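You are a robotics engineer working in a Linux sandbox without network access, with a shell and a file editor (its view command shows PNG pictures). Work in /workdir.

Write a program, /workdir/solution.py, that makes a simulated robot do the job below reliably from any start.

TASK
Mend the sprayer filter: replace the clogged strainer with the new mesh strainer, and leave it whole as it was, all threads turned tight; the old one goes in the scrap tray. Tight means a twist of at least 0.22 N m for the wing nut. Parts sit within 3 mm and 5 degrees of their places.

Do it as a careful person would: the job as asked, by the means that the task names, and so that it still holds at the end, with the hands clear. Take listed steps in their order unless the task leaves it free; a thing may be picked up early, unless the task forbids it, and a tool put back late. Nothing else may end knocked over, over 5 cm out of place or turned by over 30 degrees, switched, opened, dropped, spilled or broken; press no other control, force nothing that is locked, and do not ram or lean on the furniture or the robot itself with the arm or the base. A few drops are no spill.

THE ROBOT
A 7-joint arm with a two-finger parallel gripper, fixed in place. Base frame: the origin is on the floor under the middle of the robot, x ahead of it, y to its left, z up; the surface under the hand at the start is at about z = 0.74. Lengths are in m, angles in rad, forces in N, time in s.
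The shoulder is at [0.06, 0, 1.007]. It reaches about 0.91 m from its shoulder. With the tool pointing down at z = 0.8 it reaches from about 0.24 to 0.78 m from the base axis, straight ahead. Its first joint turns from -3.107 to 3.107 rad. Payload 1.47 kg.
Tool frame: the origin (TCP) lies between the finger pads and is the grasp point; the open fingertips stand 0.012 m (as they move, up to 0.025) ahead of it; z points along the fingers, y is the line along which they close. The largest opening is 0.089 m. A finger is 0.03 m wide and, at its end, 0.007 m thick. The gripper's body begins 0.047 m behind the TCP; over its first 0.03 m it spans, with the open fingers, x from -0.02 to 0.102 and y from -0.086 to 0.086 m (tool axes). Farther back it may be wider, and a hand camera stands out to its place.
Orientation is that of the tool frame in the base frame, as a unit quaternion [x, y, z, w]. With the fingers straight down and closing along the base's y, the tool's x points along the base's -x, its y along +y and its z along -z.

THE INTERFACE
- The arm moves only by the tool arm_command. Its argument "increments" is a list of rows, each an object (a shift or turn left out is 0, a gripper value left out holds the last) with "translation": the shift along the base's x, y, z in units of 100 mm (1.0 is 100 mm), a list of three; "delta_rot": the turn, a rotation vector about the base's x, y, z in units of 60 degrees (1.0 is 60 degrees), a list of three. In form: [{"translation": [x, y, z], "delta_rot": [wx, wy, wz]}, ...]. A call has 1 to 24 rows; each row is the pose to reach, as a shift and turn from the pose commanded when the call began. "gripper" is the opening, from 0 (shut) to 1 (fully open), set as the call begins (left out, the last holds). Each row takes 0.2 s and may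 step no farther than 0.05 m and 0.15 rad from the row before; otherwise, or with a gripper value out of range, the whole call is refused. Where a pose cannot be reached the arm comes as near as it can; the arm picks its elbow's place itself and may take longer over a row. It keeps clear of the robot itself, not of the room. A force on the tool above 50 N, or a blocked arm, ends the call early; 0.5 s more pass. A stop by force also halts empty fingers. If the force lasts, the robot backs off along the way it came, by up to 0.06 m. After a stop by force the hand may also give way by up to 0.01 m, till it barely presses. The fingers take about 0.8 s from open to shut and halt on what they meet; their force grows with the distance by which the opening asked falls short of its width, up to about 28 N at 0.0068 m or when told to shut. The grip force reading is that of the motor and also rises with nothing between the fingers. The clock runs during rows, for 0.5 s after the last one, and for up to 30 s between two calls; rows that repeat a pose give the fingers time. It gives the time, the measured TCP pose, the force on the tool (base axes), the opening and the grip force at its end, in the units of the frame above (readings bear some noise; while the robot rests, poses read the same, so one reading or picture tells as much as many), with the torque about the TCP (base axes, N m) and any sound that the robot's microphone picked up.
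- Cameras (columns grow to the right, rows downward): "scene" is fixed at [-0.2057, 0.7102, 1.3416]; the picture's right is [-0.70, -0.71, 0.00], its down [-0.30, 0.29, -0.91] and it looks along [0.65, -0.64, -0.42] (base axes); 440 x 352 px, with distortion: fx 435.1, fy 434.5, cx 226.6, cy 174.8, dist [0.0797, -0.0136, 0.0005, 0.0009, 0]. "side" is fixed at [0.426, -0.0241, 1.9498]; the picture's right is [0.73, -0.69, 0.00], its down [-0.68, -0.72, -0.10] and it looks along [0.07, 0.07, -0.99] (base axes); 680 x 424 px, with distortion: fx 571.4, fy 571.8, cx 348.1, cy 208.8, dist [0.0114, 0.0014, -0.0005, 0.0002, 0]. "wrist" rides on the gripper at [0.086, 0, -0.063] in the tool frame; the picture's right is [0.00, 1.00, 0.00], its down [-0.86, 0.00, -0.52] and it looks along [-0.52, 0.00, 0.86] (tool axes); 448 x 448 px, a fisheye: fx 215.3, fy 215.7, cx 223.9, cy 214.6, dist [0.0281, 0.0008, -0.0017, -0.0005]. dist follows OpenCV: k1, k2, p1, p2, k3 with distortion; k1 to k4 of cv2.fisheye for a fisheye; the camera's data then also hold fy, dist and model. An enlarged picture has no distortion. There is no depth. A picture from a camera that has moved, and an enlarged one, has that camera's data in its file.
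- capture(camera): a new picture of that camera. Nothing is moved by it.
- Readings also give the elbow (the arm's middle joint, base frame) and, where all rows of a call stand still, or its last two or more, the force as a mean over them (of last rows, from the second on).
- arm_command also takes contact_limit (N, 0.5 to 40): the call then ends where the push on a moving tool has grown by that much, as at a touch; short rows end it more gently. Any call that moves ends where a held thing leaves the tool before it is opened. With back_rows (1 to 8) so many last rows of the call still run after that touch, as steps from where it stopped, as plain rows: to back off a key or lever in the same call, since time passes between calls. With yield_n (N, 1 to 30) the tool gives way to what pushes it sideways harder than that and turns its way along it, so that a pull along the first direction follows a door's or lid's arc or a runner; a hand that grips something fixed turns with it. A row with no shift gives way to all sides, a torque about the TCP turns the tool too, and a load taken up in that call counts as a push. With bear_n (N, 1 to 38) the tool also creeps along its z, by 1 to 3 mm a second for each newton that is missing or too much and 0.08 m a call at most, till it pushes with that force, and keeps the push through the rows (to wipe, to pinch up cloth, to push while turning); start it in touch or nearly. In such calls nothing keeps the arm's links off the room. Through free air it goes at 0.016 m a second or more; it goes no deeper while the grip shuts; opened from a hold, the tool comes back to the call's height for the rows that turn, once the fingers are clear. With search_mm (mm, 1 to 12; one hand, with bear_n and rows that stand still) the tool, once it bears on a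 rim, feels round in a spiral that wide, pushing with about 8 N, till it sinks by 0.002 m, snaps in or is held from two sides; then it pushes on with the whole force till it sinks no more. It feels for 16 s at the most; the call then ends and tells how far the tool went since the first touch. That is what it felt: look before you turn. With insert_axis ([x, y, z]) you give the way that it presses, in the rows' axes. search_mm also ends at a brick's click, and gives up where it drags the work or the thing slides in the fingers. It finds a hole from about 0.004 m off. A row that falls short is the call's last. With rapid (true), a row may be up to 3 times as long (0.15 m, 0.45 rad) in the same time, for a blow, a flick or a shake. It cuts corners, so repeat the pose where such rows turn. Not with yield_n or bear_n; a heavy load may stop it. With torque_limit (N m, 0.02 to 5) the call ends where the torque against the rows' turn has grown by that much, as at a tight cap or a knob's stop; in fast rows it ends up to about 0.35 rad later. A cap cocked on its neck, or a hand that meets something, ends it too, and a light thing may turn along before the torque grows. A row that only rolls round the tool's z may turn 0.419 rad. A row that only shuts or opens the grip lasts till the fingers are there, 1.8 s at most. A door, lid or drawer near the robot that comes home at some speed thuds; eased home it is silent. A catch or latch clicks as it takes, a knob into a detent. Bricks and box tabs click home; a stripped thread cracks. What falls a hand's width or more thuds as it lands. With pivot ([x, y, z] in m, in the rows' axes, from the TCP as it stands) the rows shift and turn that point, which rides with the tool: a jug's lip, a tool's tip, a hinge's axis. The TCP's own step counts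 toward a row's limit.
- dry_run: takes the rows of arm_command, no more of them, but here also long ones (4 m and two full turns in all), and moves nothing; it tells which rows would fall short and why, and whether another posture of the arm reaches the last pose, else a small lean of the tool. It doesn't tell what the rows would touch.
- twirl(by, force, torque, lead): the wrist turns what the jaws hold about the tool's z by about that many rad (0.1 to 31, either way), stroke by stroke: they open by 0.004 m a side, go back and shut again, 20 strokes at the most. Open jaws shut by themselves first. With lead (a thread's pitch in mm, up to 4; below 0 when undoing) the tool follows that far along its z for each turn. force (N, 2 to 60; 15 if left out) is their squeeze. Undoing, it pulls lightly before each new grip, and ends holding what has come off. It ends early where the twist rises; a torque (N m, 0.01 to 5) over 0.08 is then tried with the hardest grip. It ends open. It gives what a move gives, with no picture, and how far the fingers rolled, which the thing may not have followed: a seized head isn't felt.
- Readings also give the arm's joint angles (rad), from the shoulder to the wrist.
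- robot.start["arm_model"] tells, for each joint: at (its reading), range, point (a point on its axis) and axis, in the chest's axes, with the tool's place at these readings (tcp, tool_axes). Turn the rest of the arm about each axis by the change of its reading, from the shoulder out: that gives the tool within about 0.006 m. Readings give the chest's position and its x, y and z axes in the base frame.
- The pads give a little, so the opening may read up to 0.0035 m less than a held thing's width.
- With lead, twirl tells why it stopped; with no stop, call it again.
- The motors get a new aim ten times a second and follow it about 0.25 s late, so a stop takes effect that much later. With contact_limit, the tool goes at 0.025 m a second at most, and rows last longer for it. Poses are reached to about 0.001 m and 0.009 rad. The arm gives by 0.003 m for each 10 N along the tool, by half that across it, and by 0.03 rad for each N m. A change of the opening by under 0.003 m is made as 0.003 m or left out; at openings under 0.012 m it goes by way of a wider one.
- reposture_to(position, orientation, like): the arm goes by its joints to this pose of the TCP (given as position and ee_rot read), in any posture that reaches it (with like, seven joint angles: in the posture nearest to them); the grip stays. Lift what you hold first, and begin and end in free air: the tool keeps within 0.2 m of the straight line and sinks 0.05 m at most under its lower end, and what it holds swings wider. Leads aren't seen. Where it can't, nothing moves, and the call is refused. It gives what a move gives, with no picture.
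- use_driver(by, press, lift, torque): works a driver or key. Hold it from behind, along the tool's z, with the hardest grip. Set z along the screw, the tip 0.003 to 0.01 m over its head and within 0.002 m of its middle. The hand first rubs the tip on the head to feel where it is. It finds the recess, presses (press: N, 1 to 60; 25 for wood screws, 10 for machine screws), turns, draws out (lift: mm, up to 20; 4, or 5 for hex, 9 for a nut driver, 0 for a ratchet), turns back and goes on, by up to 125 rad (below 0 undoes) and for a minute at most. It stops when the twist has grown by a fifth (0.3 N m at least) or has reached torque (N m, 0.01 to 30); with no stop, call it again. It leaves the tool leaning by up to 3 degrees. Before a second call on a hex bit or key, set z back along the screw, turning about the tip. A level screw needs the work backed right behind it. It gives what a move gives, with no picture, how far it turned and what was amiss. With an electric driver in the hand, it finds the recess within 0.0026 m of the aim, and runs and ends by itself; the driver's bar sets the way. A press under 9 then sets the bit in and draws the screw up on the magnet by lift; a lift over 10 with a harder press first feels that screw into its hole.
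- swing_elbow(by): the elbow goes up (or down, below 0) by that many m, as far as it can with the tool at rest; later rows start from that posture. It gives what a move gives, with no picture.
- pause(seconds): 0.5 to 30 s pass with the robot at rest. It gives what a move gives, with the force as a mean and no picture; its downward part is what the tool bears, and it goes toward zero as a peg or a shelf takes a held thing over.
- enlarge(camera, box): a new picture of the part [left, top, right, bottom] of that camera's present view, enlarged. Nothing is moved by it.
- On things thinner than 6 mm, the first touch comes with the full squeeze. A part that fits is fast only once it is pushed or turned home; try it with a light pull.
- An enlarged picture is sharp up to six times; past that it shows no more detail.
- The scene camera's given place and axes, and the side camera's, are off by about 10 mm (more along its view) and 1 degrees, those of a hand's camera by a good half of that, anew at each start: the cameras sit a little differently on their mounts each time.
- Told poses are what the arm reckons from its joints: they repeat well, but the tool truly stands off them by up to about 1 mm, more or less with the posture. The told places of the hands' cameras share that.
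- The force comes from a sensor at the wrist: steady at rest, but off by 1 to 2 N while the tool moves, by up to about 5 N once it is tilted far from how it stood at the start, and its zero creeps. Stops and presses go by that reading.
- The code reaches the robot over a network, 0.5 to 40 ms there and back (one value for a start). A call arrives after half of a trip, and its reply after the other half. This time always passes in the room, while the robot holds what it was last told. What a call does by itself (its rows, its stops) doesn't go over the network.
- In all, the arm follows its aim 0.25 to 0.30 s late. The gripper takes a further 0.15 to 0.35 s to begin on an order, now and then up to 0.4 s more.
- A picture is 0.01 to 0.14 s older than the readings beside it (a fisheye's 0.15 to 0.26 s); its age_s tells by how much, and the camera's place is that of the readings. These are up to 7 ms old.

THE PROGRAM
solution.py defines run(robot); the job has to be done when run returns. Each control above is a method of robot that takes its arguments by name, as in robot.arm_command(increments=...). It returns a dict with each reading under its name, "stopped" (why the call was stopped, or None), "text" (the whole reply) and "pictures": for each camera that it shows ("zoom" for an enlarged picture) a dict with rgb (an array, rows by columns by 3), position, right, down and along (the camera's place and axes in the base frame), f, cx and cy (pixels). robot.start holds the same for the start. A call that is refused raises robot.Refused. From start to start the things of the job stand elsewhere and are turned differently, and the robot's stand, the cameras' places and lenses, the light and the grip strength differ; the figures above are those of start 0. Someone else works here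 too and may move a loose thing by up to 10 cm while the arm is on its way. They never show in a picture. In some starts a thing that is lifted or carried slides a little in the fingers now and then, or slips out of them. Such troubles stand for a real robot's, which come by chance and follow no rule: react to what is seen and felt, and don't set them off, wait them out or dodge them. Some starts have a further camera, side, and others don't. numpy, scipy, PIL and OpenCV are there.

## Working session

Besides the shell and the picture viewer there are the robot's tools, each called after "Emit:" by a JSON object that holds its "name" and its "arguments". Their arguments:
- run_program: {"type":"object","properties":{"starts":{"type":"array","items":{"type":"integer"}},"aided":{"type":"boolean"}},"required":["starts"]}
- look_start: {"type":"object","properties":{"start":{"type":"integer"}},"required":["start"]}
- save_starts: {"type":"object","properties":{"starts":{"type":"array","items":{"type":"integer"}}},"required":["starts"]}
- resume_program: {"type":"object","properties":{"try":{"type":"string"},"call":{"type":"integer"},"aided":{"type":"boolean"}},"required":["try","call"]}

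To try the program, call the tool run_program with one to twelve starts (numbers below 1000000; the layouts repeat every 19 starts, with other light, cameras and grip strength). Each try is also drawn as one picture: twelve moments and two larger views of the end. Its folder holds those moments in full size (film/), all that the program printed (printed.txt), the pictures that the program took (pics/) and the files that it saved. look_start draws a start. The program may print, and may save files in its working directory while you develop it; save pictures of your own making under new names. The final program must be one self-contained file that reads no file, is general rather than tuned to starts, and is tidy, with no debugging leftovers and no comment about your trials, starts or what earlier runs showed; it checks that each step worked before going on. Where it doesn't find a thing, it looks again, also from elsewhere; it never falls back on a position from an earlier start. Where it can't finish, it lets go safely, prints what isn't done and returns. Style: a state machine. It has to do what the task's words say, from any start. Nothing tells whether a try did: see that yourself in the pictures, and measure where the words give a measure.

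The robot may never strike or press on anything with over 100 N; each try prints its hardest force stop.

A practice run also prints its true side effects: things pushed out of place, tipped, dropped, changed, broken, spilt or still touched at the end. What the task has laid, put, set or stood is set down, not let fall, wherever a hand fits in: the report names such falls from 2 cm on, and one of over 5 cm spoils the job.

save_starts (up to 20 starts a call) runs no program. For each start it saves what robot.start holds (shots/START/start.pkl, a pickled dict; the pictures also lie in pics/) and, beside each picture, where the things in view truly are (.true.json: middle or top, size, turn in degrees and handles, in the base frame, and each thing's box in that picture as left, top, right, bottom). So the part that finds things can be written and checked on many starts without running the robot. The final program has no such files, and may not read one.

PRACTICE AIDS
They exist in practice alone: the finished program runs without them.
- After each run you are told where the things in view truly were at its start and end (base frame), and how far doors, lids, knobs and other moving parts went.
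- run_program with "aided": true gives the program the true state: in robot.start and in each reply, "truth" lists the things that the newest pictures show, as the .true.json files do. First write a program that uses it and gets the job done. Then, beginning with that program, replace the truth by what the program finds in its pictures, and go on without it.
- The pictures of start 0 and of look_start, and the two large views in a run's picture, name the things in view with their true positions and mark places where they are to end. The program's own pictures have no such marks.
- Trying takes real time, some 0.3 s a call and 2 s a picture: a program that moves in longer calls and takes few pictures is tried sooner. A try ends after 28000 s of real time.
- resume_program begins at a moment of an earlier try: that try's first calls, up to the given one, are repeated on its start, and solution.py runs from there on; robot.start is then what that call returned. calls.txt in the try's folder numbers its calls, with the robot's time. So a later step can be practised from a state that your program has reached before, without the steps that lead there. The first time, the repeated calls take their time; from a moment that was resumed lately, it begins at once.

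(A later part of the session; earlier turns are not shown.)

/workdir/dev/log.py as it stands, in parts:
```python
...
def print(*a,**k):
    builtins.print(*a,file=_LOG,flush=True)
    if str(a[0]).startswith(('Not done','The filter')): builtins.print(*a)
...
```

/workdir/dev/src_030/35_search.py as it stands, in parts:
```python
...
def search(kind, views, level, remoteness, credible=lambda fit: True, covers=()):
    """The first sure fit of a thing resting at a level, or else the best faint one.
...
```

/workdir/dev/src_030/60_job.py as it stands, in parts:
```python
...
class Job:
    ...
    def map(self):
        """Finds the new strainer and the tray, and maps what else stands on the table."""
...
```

```bash
cd /workdir && cat > dev/el.py <<'EOF'
import sys,re
for d in sys.argv[1:]:
    out=[]; cur=None
    for x in open(f'/workdir/runs/{d}/log.txt'):
        if x.startswith('STATE'): cur=[x.split()[1][:4]+x.split()[-1],[],[]]; out.append(cur)
        m=re.search(r' q \[([^\]]*)\] E(-?\d+) ',x)
        if m and cur: cur[1].append(int(m.group(2))); cur[2].append(float(m.group(1).split()[2]))
    print(d,' '.join('%s:%d/%.1f'%(n,max(v,key=abs),max(q,key=abs)) for n,v,q in out if v))
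EOF
python3 dev/el.py 033_start118 033_start115 033_start117; sed -n '/#224 /,/#262 /p' runs/033_start118/log.txt | grep -v "pause\|enlarge\|capture" | cut -c1-170;  sed -n '/#39 /,/#60 /p' runs/033_start117/log.txt | grep -v "pause\|enlarge\|capture" | cut -c1-170
```

```text
033_start118 SURV#0:47/-1.9 CALI#19:67/-2.2 UNSC#39:62/-1.9 PARK#107:48/-1.2 UNSC#115:69/-2.0 PARK#190:116/-2.1 SEEK#196:119/-2.6 PARK#205:117/-2.2 SEEK#209:117/-2.5 SEEK#218:90/-2.4 SEEK#220:90/-2.4 SEEK#222:88/-2.4 SEEK#224:88/-2.4 SEEK#226:31/-2.4 PARK#235:22/-1.9 PICK#243:10/-2.3 PARK#251:-43/-2.0 PICK#259:-60/-1.4 PARK#267:-58/-1.9 PICK#275:-64/-1.4 PARK#283:-68/-1.5 PICK#291:-63/-1.4 SCRA#299:28/-0.8 PICK#310:-24/-2.1 PARK#321:35/-1.1 PICK#330:52/-1.2 PARK#341:9/-0.3 PICK#349:10/-0.3 FIT#360:-7/-0.5 PICK#375:-13/-0.5 FIT#385:-5/-0.5 PICK#413:16/-0.4 FIT#422:-5/-0.4 PICK#436:1/0.0 FIT#446:-3/-0.3 PICK#459:-2/0.1 FIT#469:-4/-0.4 RUN_#476:-4/-0.4 PICK#523:2/-0.1 FIT#533:0/0.1 RUN_#540:1/0.2 TIGH#586:-2/0.2 INSP#660:-5/0.2
033_start115 SURV#0:18/-0.8 CALI#19:21/-0.6 UNSC#39:16/-0.4 PARK#109:-2/0.1 UNSC#117:-11/-0.3 PARK#190:-6/0.3 PICK#198:-12/0.4 PARK#206:3/-0.1 PICK#215:-14/0.4 PARK#224:-5/0.5 PICK#232:-13/0.4 PARK#240:-9/0.4 PICK#248:-13/0.4 SCRA#256:-13/0.3 PICK#267:2/-0.1 FIT#278:4/-0.1 PICK#292:1/-0.1 FIT#301:4/-0.1 PICK#321:-4/0.3 FIT#331:-9/0.3 PICK#345:5/-0.2 FIT#356:-9/0.3 PICK#370:-5/0.2 FIT#380:-9/0.3 RUN_#387:-11/0.3 PICK#435:-2/0.2 FIT#446:-5/0.1 RUN_#453:13/-0.3 TIGH#499:19/-0.5 INSP#571:-2/0.1
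033_start117 SURV#0:32/-1.7 CALI#19:40/-2.1 UNSC#39:-49/-2.1 PARK#115:-46/-1.9 UNSC#123:-15/-1.4 PARK#196:0/-0.0 PICK#204:0/0.1 PARK#212:5/0.3 PICK#220:-1/0.1 PARK#228:2/0.1 PICK#236:-1/0.1 PARK#244:-5/0.1 RECO#249:-5/0.1 SEEK#250:-9/0.3 PICK#268:-1/0.2 SCRA#276:-9/0.3 PICK#287:1/-0.1 FIT#298:-1/0.1 PICK#312:-11/0.3 FIT#322:0/0.1 PICK#342:-4/-0.2 FIT#351:1/-0.2 PICK#365:0/-0.0 FIT#375:0/0.0 RECO#376:0/0.0 SEEK#377:19/0.5 PICK#395:0/-0.0 FIT#405:0/-0.1 PICK#418:6/-0.2 SEEK#422:15/-0.5 PICK#441:8/-0.2 FIT#451:0/-0.1 RUN_#458:0/-0.1 PICK#504:-3/0.3 FIT#515:0/0.1 RUN_#522:-1/0.2 TIGH#568:-1/0.2 INSP#640:-6/0.2
   #224 t374 arm_c5 (331.7 215.8 1206.9 y157.7 t0.1) F [-0.7 -0.8 -0.2] Tz -0.01 q [ 1.9  1.  -2.4  1.6  0.8  2.3 -3. ] E85 w18.7   
  TROUBLE SEEK Surprise  wing nut #224
STATE SEEK wing nut #224
   #225 t376 arm_c13 (332.1 215.8 1184.0 y158.8 t0.3) F [-0.3 -0.6  0.3] Tz -0.01 q [ 1.9  1.1 -2.4  1.7  0.9  2.3 -3.1] E88 w18.7   [('out of reach, approached as far as
   #226 t378 arm_c5 (331.7 215.8 1223.5 y158.8 t0.3) F [-0.3 -0.2  0.1] Tz -0.02 q [ 1.9  1.  -2.4  1.5  0.8  2.3 -3. ] E80 w18.7   
  TROUBLE SEEK Surprise  wing nut #226
STATE SEEK wing nut #226
   #227 t381 arm_c13 (331.3 216.1 1049.3 y158.8 t0.3) F [-0.3 -0.4  0. ] Tz -0.01 q [ 2.8  0.6 -2.4  2.2  0.4  1.5 -2.5] E31 w18.7   
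   #230 t387 arm_c19 (331.5 215.6 1049.5 y38.6 t0.2) F [-0.3 -0.4 -0.1] Tz -0.01 q [ 2.9  0.6 -2.4  2.2  0.4  1.5 -0.4] E30 w18.7   
   #233 t392 arm_c19 (331.4 215.4 1049.9 y-81.6 t0.2) F [-0.4 -0.5 -0.2] Tz 0.01 q [ 2.8  0.7 -2.4  2.2  0.4  1.5  1.7] E31 w18.7   
STATE PARK wing nut #235
   #236 t399 arm_c18 (367.5 288.1 914.9 y0.1 t0.3) F [-0.4 -0.5 -0.1] Tz -0.02 q [ 2.6  0.3 -1.9  2.3  0.4  1.   0.4] E20 w18.7   
   #237 t403 arm_c3 (368.2 287.9 811.8 y0.0 t0.2) F [-0.1 -0.5  0. ] Tz 0.0 q [ 2.   0.3 -1.2  2.4  0.5  0.7  0.4] E18 w18.7 {'contact_limit': 8}  
  HOLD wing nut d [1.2 0.1 1.2] rot [-0.1 -0.6  0.5] q 0.77
   #240 t407 arm_c8 (366.9 287.4 773.1 y0.0 t0.2) F [-0.1 -0.7 -0.3] Tz 0.0 q [ 1.8  0.4 -1.   2.4  0.6  0.6  0.3] E22 w18.7 {'contact_limit': 4}  
   #241 t408 arm_c15 (367.5 287.4 769.5 y0.0 t0.2) F [-0.7 -0.3  0.2] Tz 0.0 q [ 1.8  0.4 -1.   2.4  0.6  0.6  0.3] E22 w18.7 {'contact_limit': 2.5} stopped in row 5: the
   #242 t410 arm_c1 (367.5 287.4 769.5 y0.0 t0.2) F [-0.7 -0.3  0.2] Tz 0.0 q [ 1.8  0.4 -1.   2.4  0.6  0.6  0.3] E22 w32.8 {'gripper': 0.368}  
   #243 t411 arm_c4 (367.0 287.5 810.2 y0.0 t0.3) F [-0.5 -0.4  0.3] Tz -0.01 q [ 1.9  0.3 -1.2  2.4  0.5  0.7  0.4] E17 w32.8   
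STATE PICK clamp bar #243
   #244 t416 arm_c20 (469.7 119.8 950.7 y90.2 t0.3) F [-0.3 -0.4 -0.1] Tz -0.01 q [ 2.6  0.2 -2.3  2.2  0.2  1.  -1.4] E8 w40.0 {'gripper': np.float64(0.45)}  
  SIGHT clamp bar seated (469.9 119.6 894.0 y-90.0 t0.0) d(tool) [ 0.5  0.5 -0.4] q 0.87 0.88 
   #247 t419 arm_c8 (470.0 120.0 920.8 y90.1 t0.3) F [-0.3 -0.7 -0.1] Tz -0.01 q [ 2.6  0.1 -2.3  2.3  0.1  1.  -1.4] E6 w40.0 {'contact_limit': 5}  
   #248 t420 arm_c1 (470.0 120.0 920.8 y90.1 t0.3) F [-0.3 -0.8 -0.1] Tz 0.0 q [ 2.6  0.1 -2.3  2.3  0.1  1.  -1.4] E6 w26.0 {'gripper': 0.0}  
   #249 t422 arm_c5 (469.9 120.0 970.1 y90.1 t0.3) F [-0.5 -0.5 -0.9] Tz -0.02 q [ 2.5  0.2 -2.3  2.2  0.2  1.1 -1.4] E10 w26.0   
  HOLD clamp bar d [ 0.4  0.1 -0.1] rot [-0.  -0.8  0. ] q 0.86
STATE PARK clamp bar #251
   #252 t428 arm_c16 (331.4 395.8 905.8 y60.3 t0.1) F [-0.4 -0.7 -1.2] Tz -0.01 q [ 2.9 -0.3 -1.9  2.1 -0.4  1.   0.2] E-18 w26.0   
   #253 t432 arm_c3 (331.5 395.9 811.8 y60.3 t0.1) F [-0.1 -0.8 -1. ] Tz 0.0 q [ 3.  -0.6 -2.   2.1 -0.8  0.9  0.5] E-34 w26.0 {'contact_limit': 8}  
  HOLD clamp bar d [ 0.4  0.1 -0. ] rot [ 0.  -0.8  0. ] q 0.82
   #256 t435 arm_c8 (332.5 396.1 772.6 y60.3 t0.1) F [-0.8 -0.5 -0.9] Tz 0.0 q [ 3.  -0.8 -2.   2.1 -1.   0.9  0.6] E-42 w26.0 {'contact_limit': 4}  
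   #257 t437 arm_c15 (332.1 396.5 766.9 y60.3 t0.2) F [-0.8 -0.8  0. ] Tz -0.01 q [ 3.  -0.8 -2.   2.1 -1.   0.9  0.6] E-43 w26.0 {'contact_limit': 2.5} stopped in row 6:
   #258 t439 arm_c1 (332.2 396.5 767.0 y60.3 t0.2) F [-0.7 -0.8  0.2] Tz 0.0 q [ 3.  -0.8 -2.   2.1 -1.   0.9  0.6] E-43 w40.5 {'gripper': 0.45}  
   #259 t440 arm_c3 (332.0 396.2 797.1 y60.3 t0.4) F [-0.7 -0.7  0.2] Tz -0.01 q [ 3.  -0.7 -1.9  2.1 -0.9  0.9  0.5] E-42 w40.5   
STATE PICK housing #259
   #260 t444 arm_c19 (469.8 119.6 939.0 y90.2 t0.3) F [ 0.  -0.4 -0.1] Tz -0.02 q [ 1.9 -1.  -1.3  2.2 -0.9  1.4 -0.6] E-60 w64.5 {'gripper': np.float64(0.725)}  
   #39 t59 arm_c2 (520.2 119.7 970.1 y-90.0 t0.1) F [ 0.  -0.3 -0.5] Tz -0.01 q [ 2.4 -0.  -2.1  2.  -0.   1.1  1.9] E-2 w0.0   
  FILTER (520.2 119.5 740.4 y-90.0 t0.0) sup 0.81 mount [1.5 1.5 4.7] [-0.3 -0.3 -0.3]
STATE MAP  #39
STATE UNSCREW wing nut #39
   #40 t63 arm_c6 (519.5 167.3 976.6 y-90.2 t0.0) F [ 0.  -0.  -0.3] Tz 0.0 q [ 2.4 -0.1 -2.   1.9 -0.1  1.1  2. ] E-7 w50.2 {'gripper': 0.563}  
  SIGHT wing nut seated (520.3 165.9 908.6 y-89.8 t1.5) d(tool) [ 0.2 -0.2 -0.1] q 0.73 0.78 
   #43 t64 arm_c1 (519.6 167.2 978.7 y-90.2 t0.0) F [-0.2 -0.3 -0.1] Tz -0.01 q [ 2.4 -0.1 -2.   1.9 -0.1  1.1  2. ] E-7 w50.2   
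   #44 t67 arm_c11 (520.1 167.6 936.1 y-89.5 t0.5) F [-0.2  0.  -0.2] Tz -0.01 q [ 2.5 -0.2 -2.1  2.  -0.2  1.   2.1] E-10 w50.2 {'contact_limit': 5}  
   #45 t68 arm_c1 (520.1 167.3 936.1 y-89.6 t0.5) F [-0.  -0.1 -0.1] Tz -0.03 q [ 2.5 -0.2 -2.1  2.  -0.2  1.   2.1] E-10 w18.8 {'gripper': 0.0}  
   #46 t71 arm_c9 (520.1 167.8 936.6 y110.3 t0.1) F [ 1.1  3.3 -0.1] Tz -0.03 q [ 2.2 -0.7 -1.6  2.  -0.8  1.3 -1. ] E-45 w18.8   
   #47 t72 arm_c1 (520.2 167.4 936.6 y109.8 t0.1) F [ 0.3  1.  -0.5] Tz -0.01 q [ 2.2 -0.7 -1.6  2.  -0.8  1.3 -1. ] E-45 w50.2 {'gripper': 0.563}  
   #48 t77 arm_c21 (519.8 167.6 979.4 y-30.9 t0.2) F [ 0.   0.1 -0.1] Tz -0.01 q [ 2.3 -0.2 -1.8  1.9 -0.2  1.2  1. ] E-12 w50.2 {'gripper': 0.563}  
   #49 t79 arm_c7 (519.9 167.1 979.4 y-69.5 t0.4) F [ 0.  -0.  -0.1] Tz 0.0 q [ 2.3 -0.1 -1.9  1.9 -0.1  1.1  1.7] E-9 w50.2 {'gripper': 0.563}  
  SIGHT wing nut seated (521.1 165.7 910.3 y109.6 t0.4) d(tool) [ 0.3 -0.7 -0.4] q 0.77 0.78 
   #52 t81 arm_c1 (519.9 166.8 980.7 y-70.2 t0.4) F [-0.1  0.  -0.1] Tz -0.01 q [ 2.3 -0.1 -1.9  1.9 -0.1  1.2  1.7] E-8 w50.2   
   #53 t83 arm_c11 (519.5 167.1 937.6 y-70.2 t0.2) F [0.1 0.  0.1] Tz 0.01 q [ 2.4 -0.2 -2.   2.  -0.2  1.   1.7] E-13 w50.2 {'contact_limit': 5}  
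   #54 t85 arm_c1 (520.3 167.5 937.7 y-70.3 t0.4) F [0.9 0.2 0. ] Tz 0.01 q [ 2.4 -0.2 -2.   2.  -0.2  1.   1.7] E-13 w18.8 {'gripper': 0.0}  
   #55 t87 arm_c8 (520.1 167.9 938.3 y110.4 t0.2) F [0.9 3.7 0. ] Tz -0.04 q [ 2.2 -0.8 -1.5  2.  -0.8  1.3 -1. ] E-49 w18.8   
   #56 t89 arm_c1 (519.6 167.2 938.1 y110.0 t0.2) F [ 0.3  1.2 -0.7] Tz 0.0 q [ 2.2 -0.8 -1.5  2.  -0.8  1.3 -1. ] E-49 w50.2 {'gripper': 0.563}  
   #57 t91 arm_c8 (519.8 167.3 938.5 y-69.9 t0.3) F [0.1 0.4 0.2] Tz -0.01 q [ 2.4 -0.2 -2.   2.  -0.2  1.1  1.7] E-13 w50.2   
   #58 t92 arm_c1 (520.2 167.2 938.5 y-69.8 t0.3) F [ 0.7  0.1 -0.1] Tz 0.0 q [ 2.4 -0.2 -2.   2.  -0.2  1.   1.7] E-13 w18.8 {'gripper': 0.0}  
   #59 t94 arm_c8 (520.2 168.1 939.2 y110.2 t0.1) F [1.8 3.1 0.2] Tz -0.02 q [ 2.2 -0.8 -1.5  2.  -0.8  1.3 -1. ] E-48 w18.8   
   #60 t96 arm_c1 (519.6 167.1 938.9 y110.2 t0.1) F [ 0.7  0.9 -0.5] Tz 0.0 q [ 2.2 -0.8 -1.5  2.  -0.8  1.3 -1. ] E-48 w50.2 {'gripper': 0.563}  
```

```bash
cd /workdir && python3 - <<'EOF'
import re,glob,collections,numpy as np
D=collections.defaultdict(list)
for f in sorted(glob.glob('runs/029_*/log.txt')+glob.glob('runs/030_*/log.txt')+glob.glob('runs/033_*/log.txt')):
    for x in open(f):
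        m=re.match(r'  HOLD (.*) d \[(.*?)\] rot \[(.*?)\] q (\S+)',x)
        if m: D[m.group(1)].append([*map(float,m.group(2).split()),*map(float,m.group(3).split()),float(m.group(4))])
np.set_printoptions(precision=1,suppress=True,linewidth=200)
for k,v in D.items():
    v=np.array(v); print(k,len(v)); print('  z sorted tails',np.sort(v[:,2])[:6],np.sort(v[:,2])[-14:]); print('  pct z',np.percentile(v[:,2],[5,25,50,75,95]),'x',np.percentile(v[:,0],[1,5,50,95,99]))
EOF
grep -n "HOLD stopper\|STATE FIT stopper\|STATE PICK stopper" runs/030_start117/log.txt
```

```text
wing nut 222
  z sorted tails [-2.1 -2.  -1.8 -1.6 -1.6 -1.6] [1.6 1.6 1.6 1.7 1.7 1.8 1.9 1.9 2.2 2.5 2.6 2.7 2.9 3. ]
  pct z [-1.5 -1.1 -0.6  0.6  1.6] x [-0.5  0.   0.7  1.5  1.8]
clamp bar 118
  z sorted tails [-0.7 -0.6 -0.6 -0.5 -0.5 -0.5] [0.7 0.8 0.8 0.9 0.9 0.9 1.3 1.3 1.6 2.2 2.8 3.5 3.5 6.4]
  pct z [-0.4  0.   0.2  0.5  1.3] x [-0.8 -0.5  0.   0.6  0.8]
housing 114
  z sorted tails [-1.  -1.  -0.9 -0.8 -0.8 -0.7] [1.4 1.4 1.4 1.4 1.5 1.5 1.5 1.5 1.5 1.9 2.9 3.4 4.4 5.1]
  pct z [-0.7 -0.3 -0.1  0.5  1.5] x [-3.3 -2.9 -0.4  0.3  0.5]
stopper 120
  z sorted tails [-1.3 -1.3 -1.2 -1.2 -1.2 -1.1] [0.1 0.1 0.1 0.1 0.1 0.1 0.2 0.3 0.5 0.9 0.9 2.4 2.5 3.4]
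  pct z [-1.  -0.7 -0.5 -0.1  0.3] x [-0.7 -0.3  0.2  0.9  1.3]
clogged strainer 54
  z sorted tails [-0.9 -0.8 -0.7 -0.7 -0.7 -0.6] [-0.2 -0.1 -0.1  0.   0.   0.  -0.   0.1  0.4  0.6  0.7  0.7  0.7  0.9]
  pct z [-0.7 -0.5 -0.4 -0.2  0.7] x [-0.   0.1  0.6  1.3  1.5]
mesh strainer 75
  z sorted tails [-0.6 -0.6 -0.4 -0.4 -0.4 -0.4] [ 0.4  0.4  0.4  0.4  0.4  0.4  0.5  0.6  0.9  0.9  1.   1.2 12.3 24.6]
  pct z [-0.4 -0.2  0.1  0.3  0.9] x [-8.3 -0.4  0.4  1.   1.3]
268:STATE PICK stopper #238
278:  HOLD stopper d [ 0.7 -0.  -0.7] rot [-0.   0.2  0. ] q 0.66
284:  HOLD stopper d [ 0.6  0.  -0.6] rot [-0.1  0.1 -0. ] q 0.65
346:STATE PICK stopper #299
358:  HOLD stopper d [ 0.6  0.  -0.9] rot [-0.  0. -0.] q 0.68
359:STATE FIT stopper #309
363:  HOLD stopper d [ 0.6 -0.1  2.5] rot [-0.  1.  0.] q 0.69
449:  HOLD stopper d [ 0.6 -0.1  2.4] rot [0. 1. 0.] q 0.68
454:STATE PICK stopper #400
465:  HOLD stopper d [ 0.4 -0.1 -0.6] rot [0.  0.4 0. ] q 0.67
466:STATE FIT stopper #409
470:  HOLD stopper d [ 0.3 -0.  -0.5] rot [-0.   0.5  0. ] q 0.68
```

```bash
cd /workdir && cat src/20_shapes.py src/37_kinds.py src/35_search.py
```

```text
# ---------------------------------------------------------------- shapes (mm, origin at the foot)

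STUD = 48
STUD_TOP = 182.5 * MM
BAR_TOP = 166 * MM


def wing(side):
    profile = [(6.6, 11.6), (9.0, 1.0), (18.8, 9.8), (20.4, 22.8), (18.0, 24.6), (12.2, 25.4)]
    return Solid([(side * x * MM, y * MM, z * MM) for x, z in profile for y in (-2.1, 2.1)], "brass")


def strainer_shape(ring_colour, mesh_colour):
    return Shape([lathe([(14, 0), (14, 7.2)], ring_colour), lathe([(14, 68.8), (14, 76)], ring_colour),
                  lathe([(13.4, 7.2), (13.4, 68.8)], mesh_colour)], [(10.5, 76, 0, 0, 1), (10.5, 0, 0, 0, -1)])


def tray_shape():
    corners = [circle(11, z, x, y, 16) for x in (-74, 74) for y in (-54, 54) for z in (0, 40)]
    return Shape([Solid(np.vstack(corners), "red")], spacing=4)


NUT = Shape([lathe([(9.2, 0), (9.2, 11.6)], "brass"), wing(1), wing(-1)],
            [(4.3, 11.6, 0, 0, 1), (4.3, 0, 0, 0, -1)], spacing=1)
BAR = Shape([block((-64, 64), (-13, 13), (0, 12), "green")],
            [(4.85, z, x, 0, facing) for x in (-STUD, STUD) for z, facing in ((12, 1), (0, -1))])
HOUSING = Shape([lathe([(25.2, 0), (25.2, 104.6)]), lathe([(25.2, 104.6), (24.1, 106.8), (21.5, 108)], "steel")],
                [(24.1, 106.8, 0, 0, 1), (22.4, 0, 0, 0, -1)], spacing=2)
STOPPER = Shape([lathe([(9, 0), (10.3, 2), (10.3, 8)], "black"), lathe([(15, 8), (15, 11)], "black"),
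                 lathe([(8.9, 11), (8.9, 23.8), (7.7, 25)], "black")], spacing=1)
NEW_STRAINER = strainer_shape("blue", None)
OLD_STRAINER = strainer_shape("beige", "beige")
TRAY = tray_shape()
TRAY_WALLS = Shape([*(block((x, x + 6), (-65, 65), (0, 40)) for x in (-85, 79)),
                    *(block((-85, 85), (y, y + 6), (0, 40)) for y in (-65, 59)),
                    block((-85, 85), (-65, 65), (0, 3))], spacing=20)

SCREW_RIMS = [(3.9, 5.3, x, y, 1) for x in (-86, 86) for y in (-46, 46)]
BODY_SOLIDS = [block((-99, 99), (-59, 59), (0, 5), "green"), block((-62.5, 62.5), (-34, 34), (5, 46)),
               *(lathe([(4, 46), (4, 180.8), (2.95, 182.3)], x=x) for x in (-STUD, STUD))]
HOSE_TAILS = [block((-74, 74), (-10, 10), (15, 35)), block((-95, 95), (-6, 6), (19, 31))]
SPIGOT = [lathe([(21.4, 46), (21.4, 52)]), lathe([(9.3, 52), (9.3, 96), (5.5, 101)])]
BARE_FILTER = Shape([*BODY_SOLIDS, *HOSE_TAILS, *SPIGOT], spacing=10)
CLOSED_FILTER = Shape([*BODY_SOLIDS, lathe([(25.2, 46), (25.2, 150.6), (24.1, 152.8), (21.5, 154)]),
                       block((-64, 64), (-13, 13), (154, 166), "green")], SCREW_RIMS, spacing=2)


def fingertip(opening):
    """How far the fingertips stand ahead of the TCP; they swing back as they open."""
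    return MM * np.interp(opening / MM, [0, 19, 28, 40, 51, 70, 89], [24.2, 25.1, 24.8, 24.1, 22.5, 18.6, 12.2])


@functools.cache
def finger_shape(opening):
    """Pads, links and palm in the tool frame."""
    tip, half = fingertip(opening) / MM, opening / MM / 2
    pad = [(half, tip), (half + 7, tip), (half, tip - 40), (half + 14, tip - 40)]
    link = [(half + 3, tip - 36), (half + 20, tip - 36), (10, -47), (46 + 0.85 * half, -47), (46 + 0.85 * half, -72)]
    solids = [Solid([(x * MM, side * y * MM, z * MM) for y, z in profile for x in (-15, 15)])
              for profile in (pad, link) for side in (-1, 1)]
    palm = [(x * a * MM, y * MM, z * MM) for a, z in ((21, -47), (40, -100)) for x in (-1, 1) for y in (-43, 43)]
    return Shape([*solids, Solid(palm)], spacing=8)


HAND_BODY = Shape([block((38, 102), (-24, 24), (-100, -53)), block((-58, -20), (-23, 23), (-120, -78)),
                   block((-42, 42), (-45, 45), (-290, -100))], spacing=12)
WRIST_JOINTS = Shape([lathe([(125, -300), (125, -200)]), lathe([(80, -300), (80, -200)])], spacing=25)
class Grip:
    """How a part is taken (mm): how far along it, and how wide it is there.

    For a standing part, along is the TCP's place. For a lying one it is the place that the pads meet, and
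    depth how far under the part's axis they reach.
    """

    def __init__(self, along, width, depth=0):
        self.along, self.width, self.depth = along * MM, width * MM, depth * MM


class PartKind(Kind):
    """A kind of loose part, its grips from the top and from the side, and the tilt from which it rights itself."""

    def __init__(self, *kind, top, side, steady, reversible=False):
        super().__init__(*kind)
        self.top, self.side, self.steady, self.reversible = top, side, steady, reversible
        self.reversal = Pose(UP * self.height, about_x(math.pi))


STRAINER_HANDLING = {"top": Grip(84, 28), "side": Grip(54, 27, 12), "steady": 0.15, "reversible": True}
FILTER = Kind("filter", CLOSED_FILTER, "green", [(0, 0, 30)], 9000, math.pi)
SCRAP_TRAY = Kind("scrap tray", TRAY, "red", [(0, 0, 25)], 22000, math.pi)
MESH_STRAINER = PartKind("mesh strainer", NEW_STRAINER, "blue", [(0, 0, 73), (0, 0, 3)], 400, 0, (0, 90),
                         **STRAINER_HANDLING)
CLOGGED_STRAINER = PartKind("clogged strainer", OLD_STRAINER, "beige", [(0, 0, 73), (0, 0, 38)], 900, 0, (0, 90),
                            **STRAINER_HANDLING)
STRAINER_STOPPER = PartKind("stopper", STOPPER, "black", [(0, 0, 14)], 700, 0, (0, 51, 116, 180),
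                            top=Grip(38, 17.8), side=Grip(9.5, 30, 11), steady=0.4)
FILTER_HOUSING = PartKind("housing", HOUSING, "steel", [(0, 0, 107), (0, 0, 54)], 1700, 0, (0, 90, 180),
                          top=Grip(98, 50.7), side=Grip(80, 50.7, 15), steady=0.15)
CLAMP_BAR = PartKind("clamp bar", BAR, "green", [(0, 0, 10)], 3300, math.pi, (0, 90),
                     top=Grip(26.8, 26), side=Grip(6, 12, -4), steady=0.9, reversible=True)
WING_NUT = PartKind("wing nut", NUT, "brass", [(0, 0, 12)], 520, math.pi, (0, 90, 117),
                    top=Grip(27.5, 18.5), side=Grip(20, 39.5, 8), steady=0.55)
# ---------------------------------------------------------------- searching for things

FAINT, SEEN, SURE = 0.33, 0.4, 0.5
PADS = np.array([0, 0, 0.018])


def thinned(*columns, count=70):
    picks = np.unique(np.linspace(0, len(columns[0]) - 1, count).astype(int)) if len(columns[0]) else []
    return [column[picks] for column in columns]


def grid(xs, ys, zs):
    return np.array([(x, y, z) for x in xs for y in ys for z in zs], float)


def colour_match(shape, pose, view, shifts=np.zeros((1, 3)), covers=()):
    """For each shift: how many of the shape's painted points show their colour, and how many show at all."""
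    points, colours = shape.skin(pose, view.camera.p, covers)
    pixels = view.project(pose(points) + shifts[:, None])
    rows, columns = view.cells(pixels)
    seen = view.unobstructed[rows, columns] & view.inside(pixels)
    matches = np.zeros(len(shifts))
    for colour in set(colours):
        matches += (view.colours[colour][rows, columns] & seen & (colours == colour)).sum(axis=1)
    return matches, seen.sum(axis=1)


def colour_share(shape, pose, views, covers=()):
    """How much of the shape's paint shows its colour; a half if next to none of it is in sight."""
    matches, seen = np.sum([colour_match(shape, pose, view, covers=covers) for view in views], axis=0)
    return float((matches[0] + 1.5) / (seen[0] + 3))


def likeness(shape, pose, view, shifts):
    """A quick score, by edges and colour, of the shape standing at each shift from the pose."""
    points, tangents = thinned(*shape.outline(pose, view.camera.p))
    _, normals = view.edge_pixels(pose(points), tangents @ pose.R.T)
    directions = np.rint(np.arctan2(normals[:, 1], normals[:, 0]) / (math.pi / 8)).astype(int) % 8
    pixels = view.project(pose(points) + shifts[:, None])
    rows, columns = view.cells(pixels)
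    seen = view.unobstructed[rows, columns] & view.inside(pixels)
    edges = np.where(seen, view.edge_maps[directions, rows, columns], 0.15).mean(axis=1)
    matches, seen = colour_match(shape, pose, view, shifts)
    return edges * (0.25 + (matches + 2) / (seen + 5))


def likeliest(shape, poses, views, shifts, count):
    """The best few of the poses, each at its best shift."""
    ranked = []
    for pose in poses:
        scores = sum(likeness(shape, pose, view, shifts) for view in views)
        ranked.append((scores.max(), pose.shifted(shifts[scores.argmax()])))
    return [pose for _, pose in sorted(ranked, key=lambda entry: -entry[0])[:count]]


def blobs(view, colour, area, z):
    """The middles, at height z, of the patches of a colour that are about as large as the given area."""
    mask = cv2.morphologyEx(view.colours[colour].astype(np.uint8), cv2.MORPH_CLOSE, np.ones((3, 3), np.uint8))
    _, _, sizes, centres = cv2.connectedComponentsWithStats(mask)
    for size, centre in zip(sizes[1:, cv2.CC_STAT_AREA], centres[1:]):
        point = view.ground(centre, z)
        expected = area * (view.focal[0] / np.linalg.norm(point - view.camera.p)) ** 2
        if max(4, 0.12 * expected) < size < 6 * expected:
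            yield point, centre


class Kind:
    """A sort of thing: its shape, the ways it can rest, and the colour patches that give it away.

    patches are the middles of those patches (mm, own frame), area their size (mm²), period the turn about
    its own axis after which it looks the same (0 for round things), and tilts those it can rest at (degrees).
    """

    def __init__(self, name, shape, colour, patches, area, period, tilts=(0,)):
        self.name, self.shape, self.colour, self.period = name, shape, colour, period
        self.patches, self.area = np.array(patches) * MM, area * MM ** 2
        self.tilts = np.radians(tilts)
        self.height = shape.corners[:, 2].max()
        self.middle = UP * self.height / 2
        self.size = np.ptp(shape.corners, axis=0).max()

    def resting(self, rotation, level):
        """The pose so turned, with its middle over the origin and its lowest corner at the level."""
        return Pose([*-(rotation @ self.middle)[:2], level - (self.shape.corners @ rotation[2]).min()], rotation)

    def nearest_tilt(self, pose):
        return self.tilts[np.abs(self.tilts - pose.tilt).argmin()]

    def settled(self, pose, tilt, level):
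        """The pose rocked to a tilt and set on a level."""
        rotation = righting(pose.R[:, 2], tilt) @ pose.R
        return Pose([*pose.p[:2], self.resting(rotation, level).p[2]], rotation)

    def attitudes(self):
        step = 0.13 if self.size > 0.11 else 0.22
        for tilt in self.tilts:
            span = 2 * math.pi if math.sin(tilt) > 0.1 else self.period
            yield from (about_z(yaw) @ about_x(tilt) for yaw in np.arange(0, span + 1e-6, step))


def guesses(kind, view, centre, level):
    """The likeliest resting poses of a thing that has one of its patches at a pixel."""
    reach = np.linspace(-1, 1, 9) * min(0.2 * kind.size, 1.3 * math.sqrt(kind.area))
    rests = [kind.resting(rotation, level) for rotation in kind.attitudes()]
    poses = [rest.shifted(view.ground(centre, patch[2]) - patch) for rest in rests for patch in rest(kind.patches)]
    return likeliest(kind.shape, poses, [view], grid(reach, reach, [0]), 4)


def spins(kind, pose, span):
    """The pose turned about its own axis by up to span, unless the thing is round or the fingers square it."""
    angles = np.arange(-span, span + 0.01, 0.125) if kind.shape is NUT else [0]
    return [pose @ Pose(R=about_z(angle)) for angle in angles]


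def aligned(kind, pose, view, span):
    """The likeliest of those turns, within a few millimetres of the pose."""
    steps = np.array([-2, 0, 2]) * MM
    coarse = view.coarse(pose(kind.middle), 2 * MM)
    turned, = likeliest(kind.shape, spins(kind, pose, span), [coarse], grid(steps, steps, steps), 1)
    return Pose(pose.p, turned.R)


def share_in_sight(shape, pose, views, covers):
    """How much of a shape's outline is not behind the covers."""
    visible, whole = (sum(len(shape.outline(pose, view.camera.p, hiding)[0]) for view in views)
                      for hiding in (covers, ()))
    return visible / max(whole, 1)


def rated(fit, shape, views, covers=()):
    """The fit with a quality that also counts its colour, and how much of it there is to be seen."""
    colour = min(1.0, 0.2 + colour_share(shape, fit.pose, views, covers) / 0.7)
    fit.quality = fit.support * colour * min(1.0, 2 * share_in_sight(shape, fit.pose, views, covers))
    return fit


def refine(kind, pose, views, error=0.0, loose=False, covers=()):
    """Fits a thing from a guess, turning it about its middle. A loose fit frees its height and tilt too."""
    turns = 0.15 if kind.period or abs(pose.R[2, 2]) < 0.95 else 0.0
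    freedom = [0.006, 0.006, 0.004 if loose else 0.0004, *[0.15 if loose else 0.0] * 2, turns]
    reaches = views[0].reaches(pose(kind.middle), error) if error else (6, 3, 2)
    fit = fit_shape(kind.shape, pose, views, freedom, reaches, covers=covers, pivot=kind.middle)
    return rated(fit, kind.shape, views, covers)


def best_of(fits):
    return max(filter(None, fits), key=lambda fit: fit.quality, default=None)


def search(kind, views, level, remoteness, credible=lambda fit: True, covers=()):
    """The first sure fit of a thing resting at a level, or else the best faint one.

    Patches of its colour are tried in the order of their remoteness, and not at all if that is over 1.
    """
    height = level + kind.patches[:, 2].mean()
    patches = [(remoteness(point), view, centre)
               for view in views for point, centre in blobs(view, kind.colour, kind.area, height)]
    best = None
    for _, view, centre in sorted((patch for patch in patches if patch[0] < 1), key=lambda patch: patch[0])[:20]:
        fits = [refine(kind, pose, views, covers=covers) for pose in guesses(kind, view, centre, level)]
        best = best_of([best, *(fit for fit in fits if fit.quality > FAINT and credible(fit))])
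        if best and best.quality > SURE:
            break
    return best


def around(centre, radius):
    """A remoteness that grows to 1 at a radius from a centre."""
    return lambda point: np.linalg.norm((point - centre)[:2]) / radius


def examine(kind, pose, views, covers):
    """Settles from close-ups how a thing rests that is known to be about at a pose."""
    middle = pose(kind.middle)
    level = pose(kind.shape.corners)[:, 2].min()
    rests = [kind.resting(rotation, level).shifted(middle * [1, 1, 0]) for rotation in kind.attitudes()]
    steps = np.linspace(-9, 9, 7) * MM
    coarse = [view.coarse(middle, 2.5 * MM) for view in views]
    poses = [pose, *likeliest(kind.shape, rests, coarse, grid(steps, steps, steps[1::2] / 1.5), 5)]
    views = [view.coarse(middle, kind.size / 45) for view in views]
    return best_of(refine(kind, guess, views, 4 * MM, True, covers) for guess in poses)


def in_hand(kind, hold, view):
    """Fits a held part (tool frame) where it should be, or else wherever it has slid or swung to."""
    swung = [Pose(PADS, about_y(pitch)) @ pose.shifted(-PADS)
             for pose in spins(kind, hold, 0.5)[::2] for pitch in np.linspace(-0.6, 0.6, 15)]
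    shifts = grid(np.arange(-12, 13, 2), [0], np.arange(-6, 37, 2)) * MM
    poses = [aligned(kind, hold, view, 0.5), *likeliest(kind.shape, swung, [view.coarse(PADS, 2 * MM)], shifts, 5)]
    freedom = [0.004, 0.0003, 0.004, 0.005, 0.08, 0.1 if kind.shape is NUT else 0]
    reaches = view.reaches(PADS, 3 * MM)
    firm, *others = (rated(fit_shape(kind.shape, pose, [view], freedom, reaches, pivot=pose.inverse()(PADS)),
                           kind.shape, [view]) for pose in poses)
    moved = best_of(others)
    return moved if moved.quality > firm.quality + 0.06 else firm
```

```bash
cd /workdir && sed -n 359,385p runs/030_start117/log.txt | cut -c1-170; sed -n 466,490p runs/030_start117/log.txt | cut -c1-170
```

```text
STATE FIT stopper #309
   #310 t505 arm_c17 (520.3 120.0 980.1 y-90.1 t0.3) F [-0.1 -0.5 -0.2] Tz 0.0  w17.5   
   #311 t506 pause (520.4 120.2 980.1 y-90.0 t0.3) F [ 0.2 -0.3 -0.3] Tz 0.0  w17.5 {'seconds': 0.5}  
   #312 enlarge
  HOLD stopper d [ 0.6 -0.1  2.5] rot [-0.  1.  0.] q 0.69
   #313 t507 arm_c1 (519.8 119.5 968.4 y-90.0 t0.2) F [-0.3 -0.8 -0.4] Tz 0.0  w17.5   
   #314 t510 arm_c12 (519.5 119.8 911.3 y-90.0 t0.2) F [ 0.  -0.3 -0.6] Tz 0.0  w17.5 {'contact_limit': 5}  
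   #315 t511 pause (520.2 120.3 912.0 y-90.0 t0.3) F [ 0.2 -0.2 -0.4] Tz 0.0  w17.5 {'seconds': 0.5}  
   #316 t512 arm_c9 (519.9 120.0 907.0 y-90.0 t0.2) F [ 0.5 -0.2 -0.5] Tz 0.0  w17.5 {'contact_limit': 3} stopped in row 5: the force on the tool changed by as much as wa
   #317 t513 arm_c1 (520.1 120.0 907.0 y-90.0 t0.3) F [-0.2 -0.5  2.9] Tz 0.0  w17.5   
   #318 t514 pause (520.1 120.0 907.0 y-90.0 t0.3) F [-0.2 -0.4  3.1] Tz 0.0  w17.5 {'seconds': 0.5}  
   #319 t515 arm_c1 (520.1 119.8 909.6 y-90.0 t0.3) F [ 0.3 -0.2 -0.3] Tz 0.01  w17.5   
   #320 t516 arm_c1 (521.2 119.6 909.9 y-90.0 t0.3) F [ 0.2 -0.1 -0.4] Tz 0.0  w17.5   
   #321 t517 arm_c8 (521.2 119.5 906.9 y-90.0 t0.3) F [ 0.3 -0.2 -0.4] Tz 0.02  w17.5 {'contact_limit': 3} stopped in row 5: the force on the tool changed by as much as w
   #322 t518 arm_c1 (521.4 119.6 906.9 y-90.0 t0.3) F [-0.4 -0.3  3. ] Tz 0.01  w17.5   
   #323 t519 pause (521.3 119.5 906.9 y-90.0 t0.3) F [-0.3 -0.2  3.1] Tz 0.01  w17.5 {'seconds': 0.5}  
   #324 t520 arm_c1 (521.5 119.5 909.9 y-90.0 t0.3) F [ 0.3 -0.2 -0.6] Tz -0.01  w17.5   
   #325 t520 arm_c1 (519.1 120.8 909.8 y-90.0 t0.5) F [ 0.3 -0.2 -0.1] Tz 0.0  w17.5   
   #326 t522 arm_c8 (519.4 120.3 907.1 y-90.0 t0.5) F [ 0.7 -0.3  0. ] Tz 0.0  w17.5 {'contact_limit': 3} stopped in row 4: the force on the tool changed by as much as wa
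   #327 t522 arm_c1 (519.0 120.7 907.1 y-90.0 t0.3) F [ 1.  -0.8  2.8] Tz 0.01  w17.5   
   #328 t523 pause (519.5 120.5 906.8 y-90.0 t0.4) F [ 0.2 -0.8  2.9] Tz 0.0  w17.5 {'seconds': 0.5}  
   #329 t524 arm_c1 (519.2 120.3 910.2 y-90.0 t0.4) F [ 0.3 -0.3 -0.4] Tz 0.0  w17.5   
   #330 t525 arm_c1 (520.1 118.2 910.6 y-90.0 t0.4) F [ 0.2 -0.3 -0.5] Tz 0.01  w17.5   
   #331 t526 arm_c8 (520.4 118.6 907.2 y-90.0 t0.4) F [ 0.4 -0.1 -0.3] Tz 0.0  w17.5 {'contact_limit': 3} stopped in row 4: the force on the tool changed by as much as wa
   #332 t527 arm_c1 (520.6 118.9 907.2 y-90.0 t0.5) F [0.1 0.3 3.2] Tz 0.0  w17.5   
   #333 t528 pause (520.6 118.9 907.1 y-90.0 t0.5) F [-0.1  0.3  3.1] Tz 0.0  w17.5 {'seconds': 0.5}  
   #334 t529 arm_c1 (520.0 118.0 910.4 y-90.0 t0.4) F [ 0.  -0.2 -0.5] Tz 0.01  w17.5   
STATE FIT stopper #409
   #410 t612 arm_c17 (520.1 120.4 980.3 y-89.8 t0.0) F [ 0.1 -0.4 -0.4] Tz 0.01  w17.5   
   #411 t612 pause (520.2 120.6 980.3 y-89.8 t0.2) F [ 0.3 -0.2 -0.5] Tz 0.01  w17.5 {'seconds': 0.5}  
   #412 enlarge
  HOLD stopper d [ 0.3 -0.  -0.5] rot [-0.   0.5  0. ] q 0.68
   #413 t613 arm_c1 (519.9 120.1 968.2 y-89.8 t0.0) F [ 0.1  0.  -0.3] Tz 0.0  w17.5   
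   #414 t616 arm_c12 (520.0 120.2 911.5 y-89.8 t0.0) F [ 0.4  0.  -0.1] Tz 0.02  w17.5 {'contact_limit': 5}  
   #415 t617 pause (520.1 120.3 911.7 y-89.8 t0.2) F [ 0.2 -0.  -0.2] Tz 0.02  w17.5 {'seconds': 0.5}  
   #416 t619 arm_c9 (520.4 120.4 903.7 y-89.8 t0.0) F [ 0.3 -0.1 -0.2] Tz 0.01  w17.5 {'contact_limit': 3} stopped in row 7: the force on the tool changed by as much as w
   #417 t620 arm_c1 (520.6 120.4 903.7 y-89.8 t0.2) F [-0.1 -0.2  3.1] Tz 0.02  w17.5   
   #418 t621 pause (520.6 120.4 903.7 y-89.8 t0.2) F [-0.1 -0.2  3. ] Tz 0.02  w17.5 {'seconds': 0.5}  
   #419 t622 arm_c1 (519.7 120.7 903.9 y-89.8 t0.2) F [ 0.8 -0.1  0. ] Tz 0.01  w17.5   
   #420 t623 arm_c1 (519.7 120.6 903.9 y-89.8 t0.2) F [ 0.4 -0.3 -0.2] Tz 0.01  w31.7 {'gripper': 0.355}  
   #421 t624 arm_c3 (519.8 120.7 933.0 y-89.8 t0.2) F [ 0.4 -0.2 -0.2] Tz 0.01  w31.7   
   #422 t625 arm_c1 (520.0 120.4 932.9 y-89.8 t0.2) F [ 0.2 -0.2 -0.4] Tz 0.01  w0.0 {'gripper': 0.0}  
   #423 t626 arm_c3 (519.9 120.0 919.7 y-90.3 t0.2) F [ 0.3 -0.2 -0.3] Tz 0.02  w0.0 {'contact_limit': 4}  
   #424 t628 arm_c9 (520.1 119.0 914.6 y-90.3 t0.2) F [ 0.3 -0.1 -0.2] Tz 0.02  w0.0 {'contact_limit': 3} stopped in row 6: the force on the tool changed by as much as wa
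  TOUCH 3.2
   #425 t630 arm_c5 (520.1 119.8 911.4 y-90.3 t0.3) F [-1.5  0.2  8.9] Tz 0.02  w0.0   
   #426 t630 arm_c1 (519.7 119.6 920.0 y-90.3 t0.2) F [ 0.1 -0.4 -0.4] Tz 0.01  w0.0   
   #427 t631 arm_c1 (519.7 119.8 919.8 y-89.8 t0.2) F [ 0.3 -0.2 -0.3] Tz 0.01  w0.0 {'contact_limit': 4}  
   #428 t633 arm_c9 (519.7 120.0 911.4 y-89.8 t0.2) F [ 0.2 -0.2  0.3] Tz 0.02  w0.0 {'contact_limit': 3} stopped in row 7: the force on the tool changed by as much as wa
  TOUCH 0.0
   #429 t634 arm_c1 (519.1 120.4 941.5 y-89.8 t0.2) F [ 0.3 -0.2 -0.3] Tz 0.0  w0.0   
STATE PICK housing #429
```

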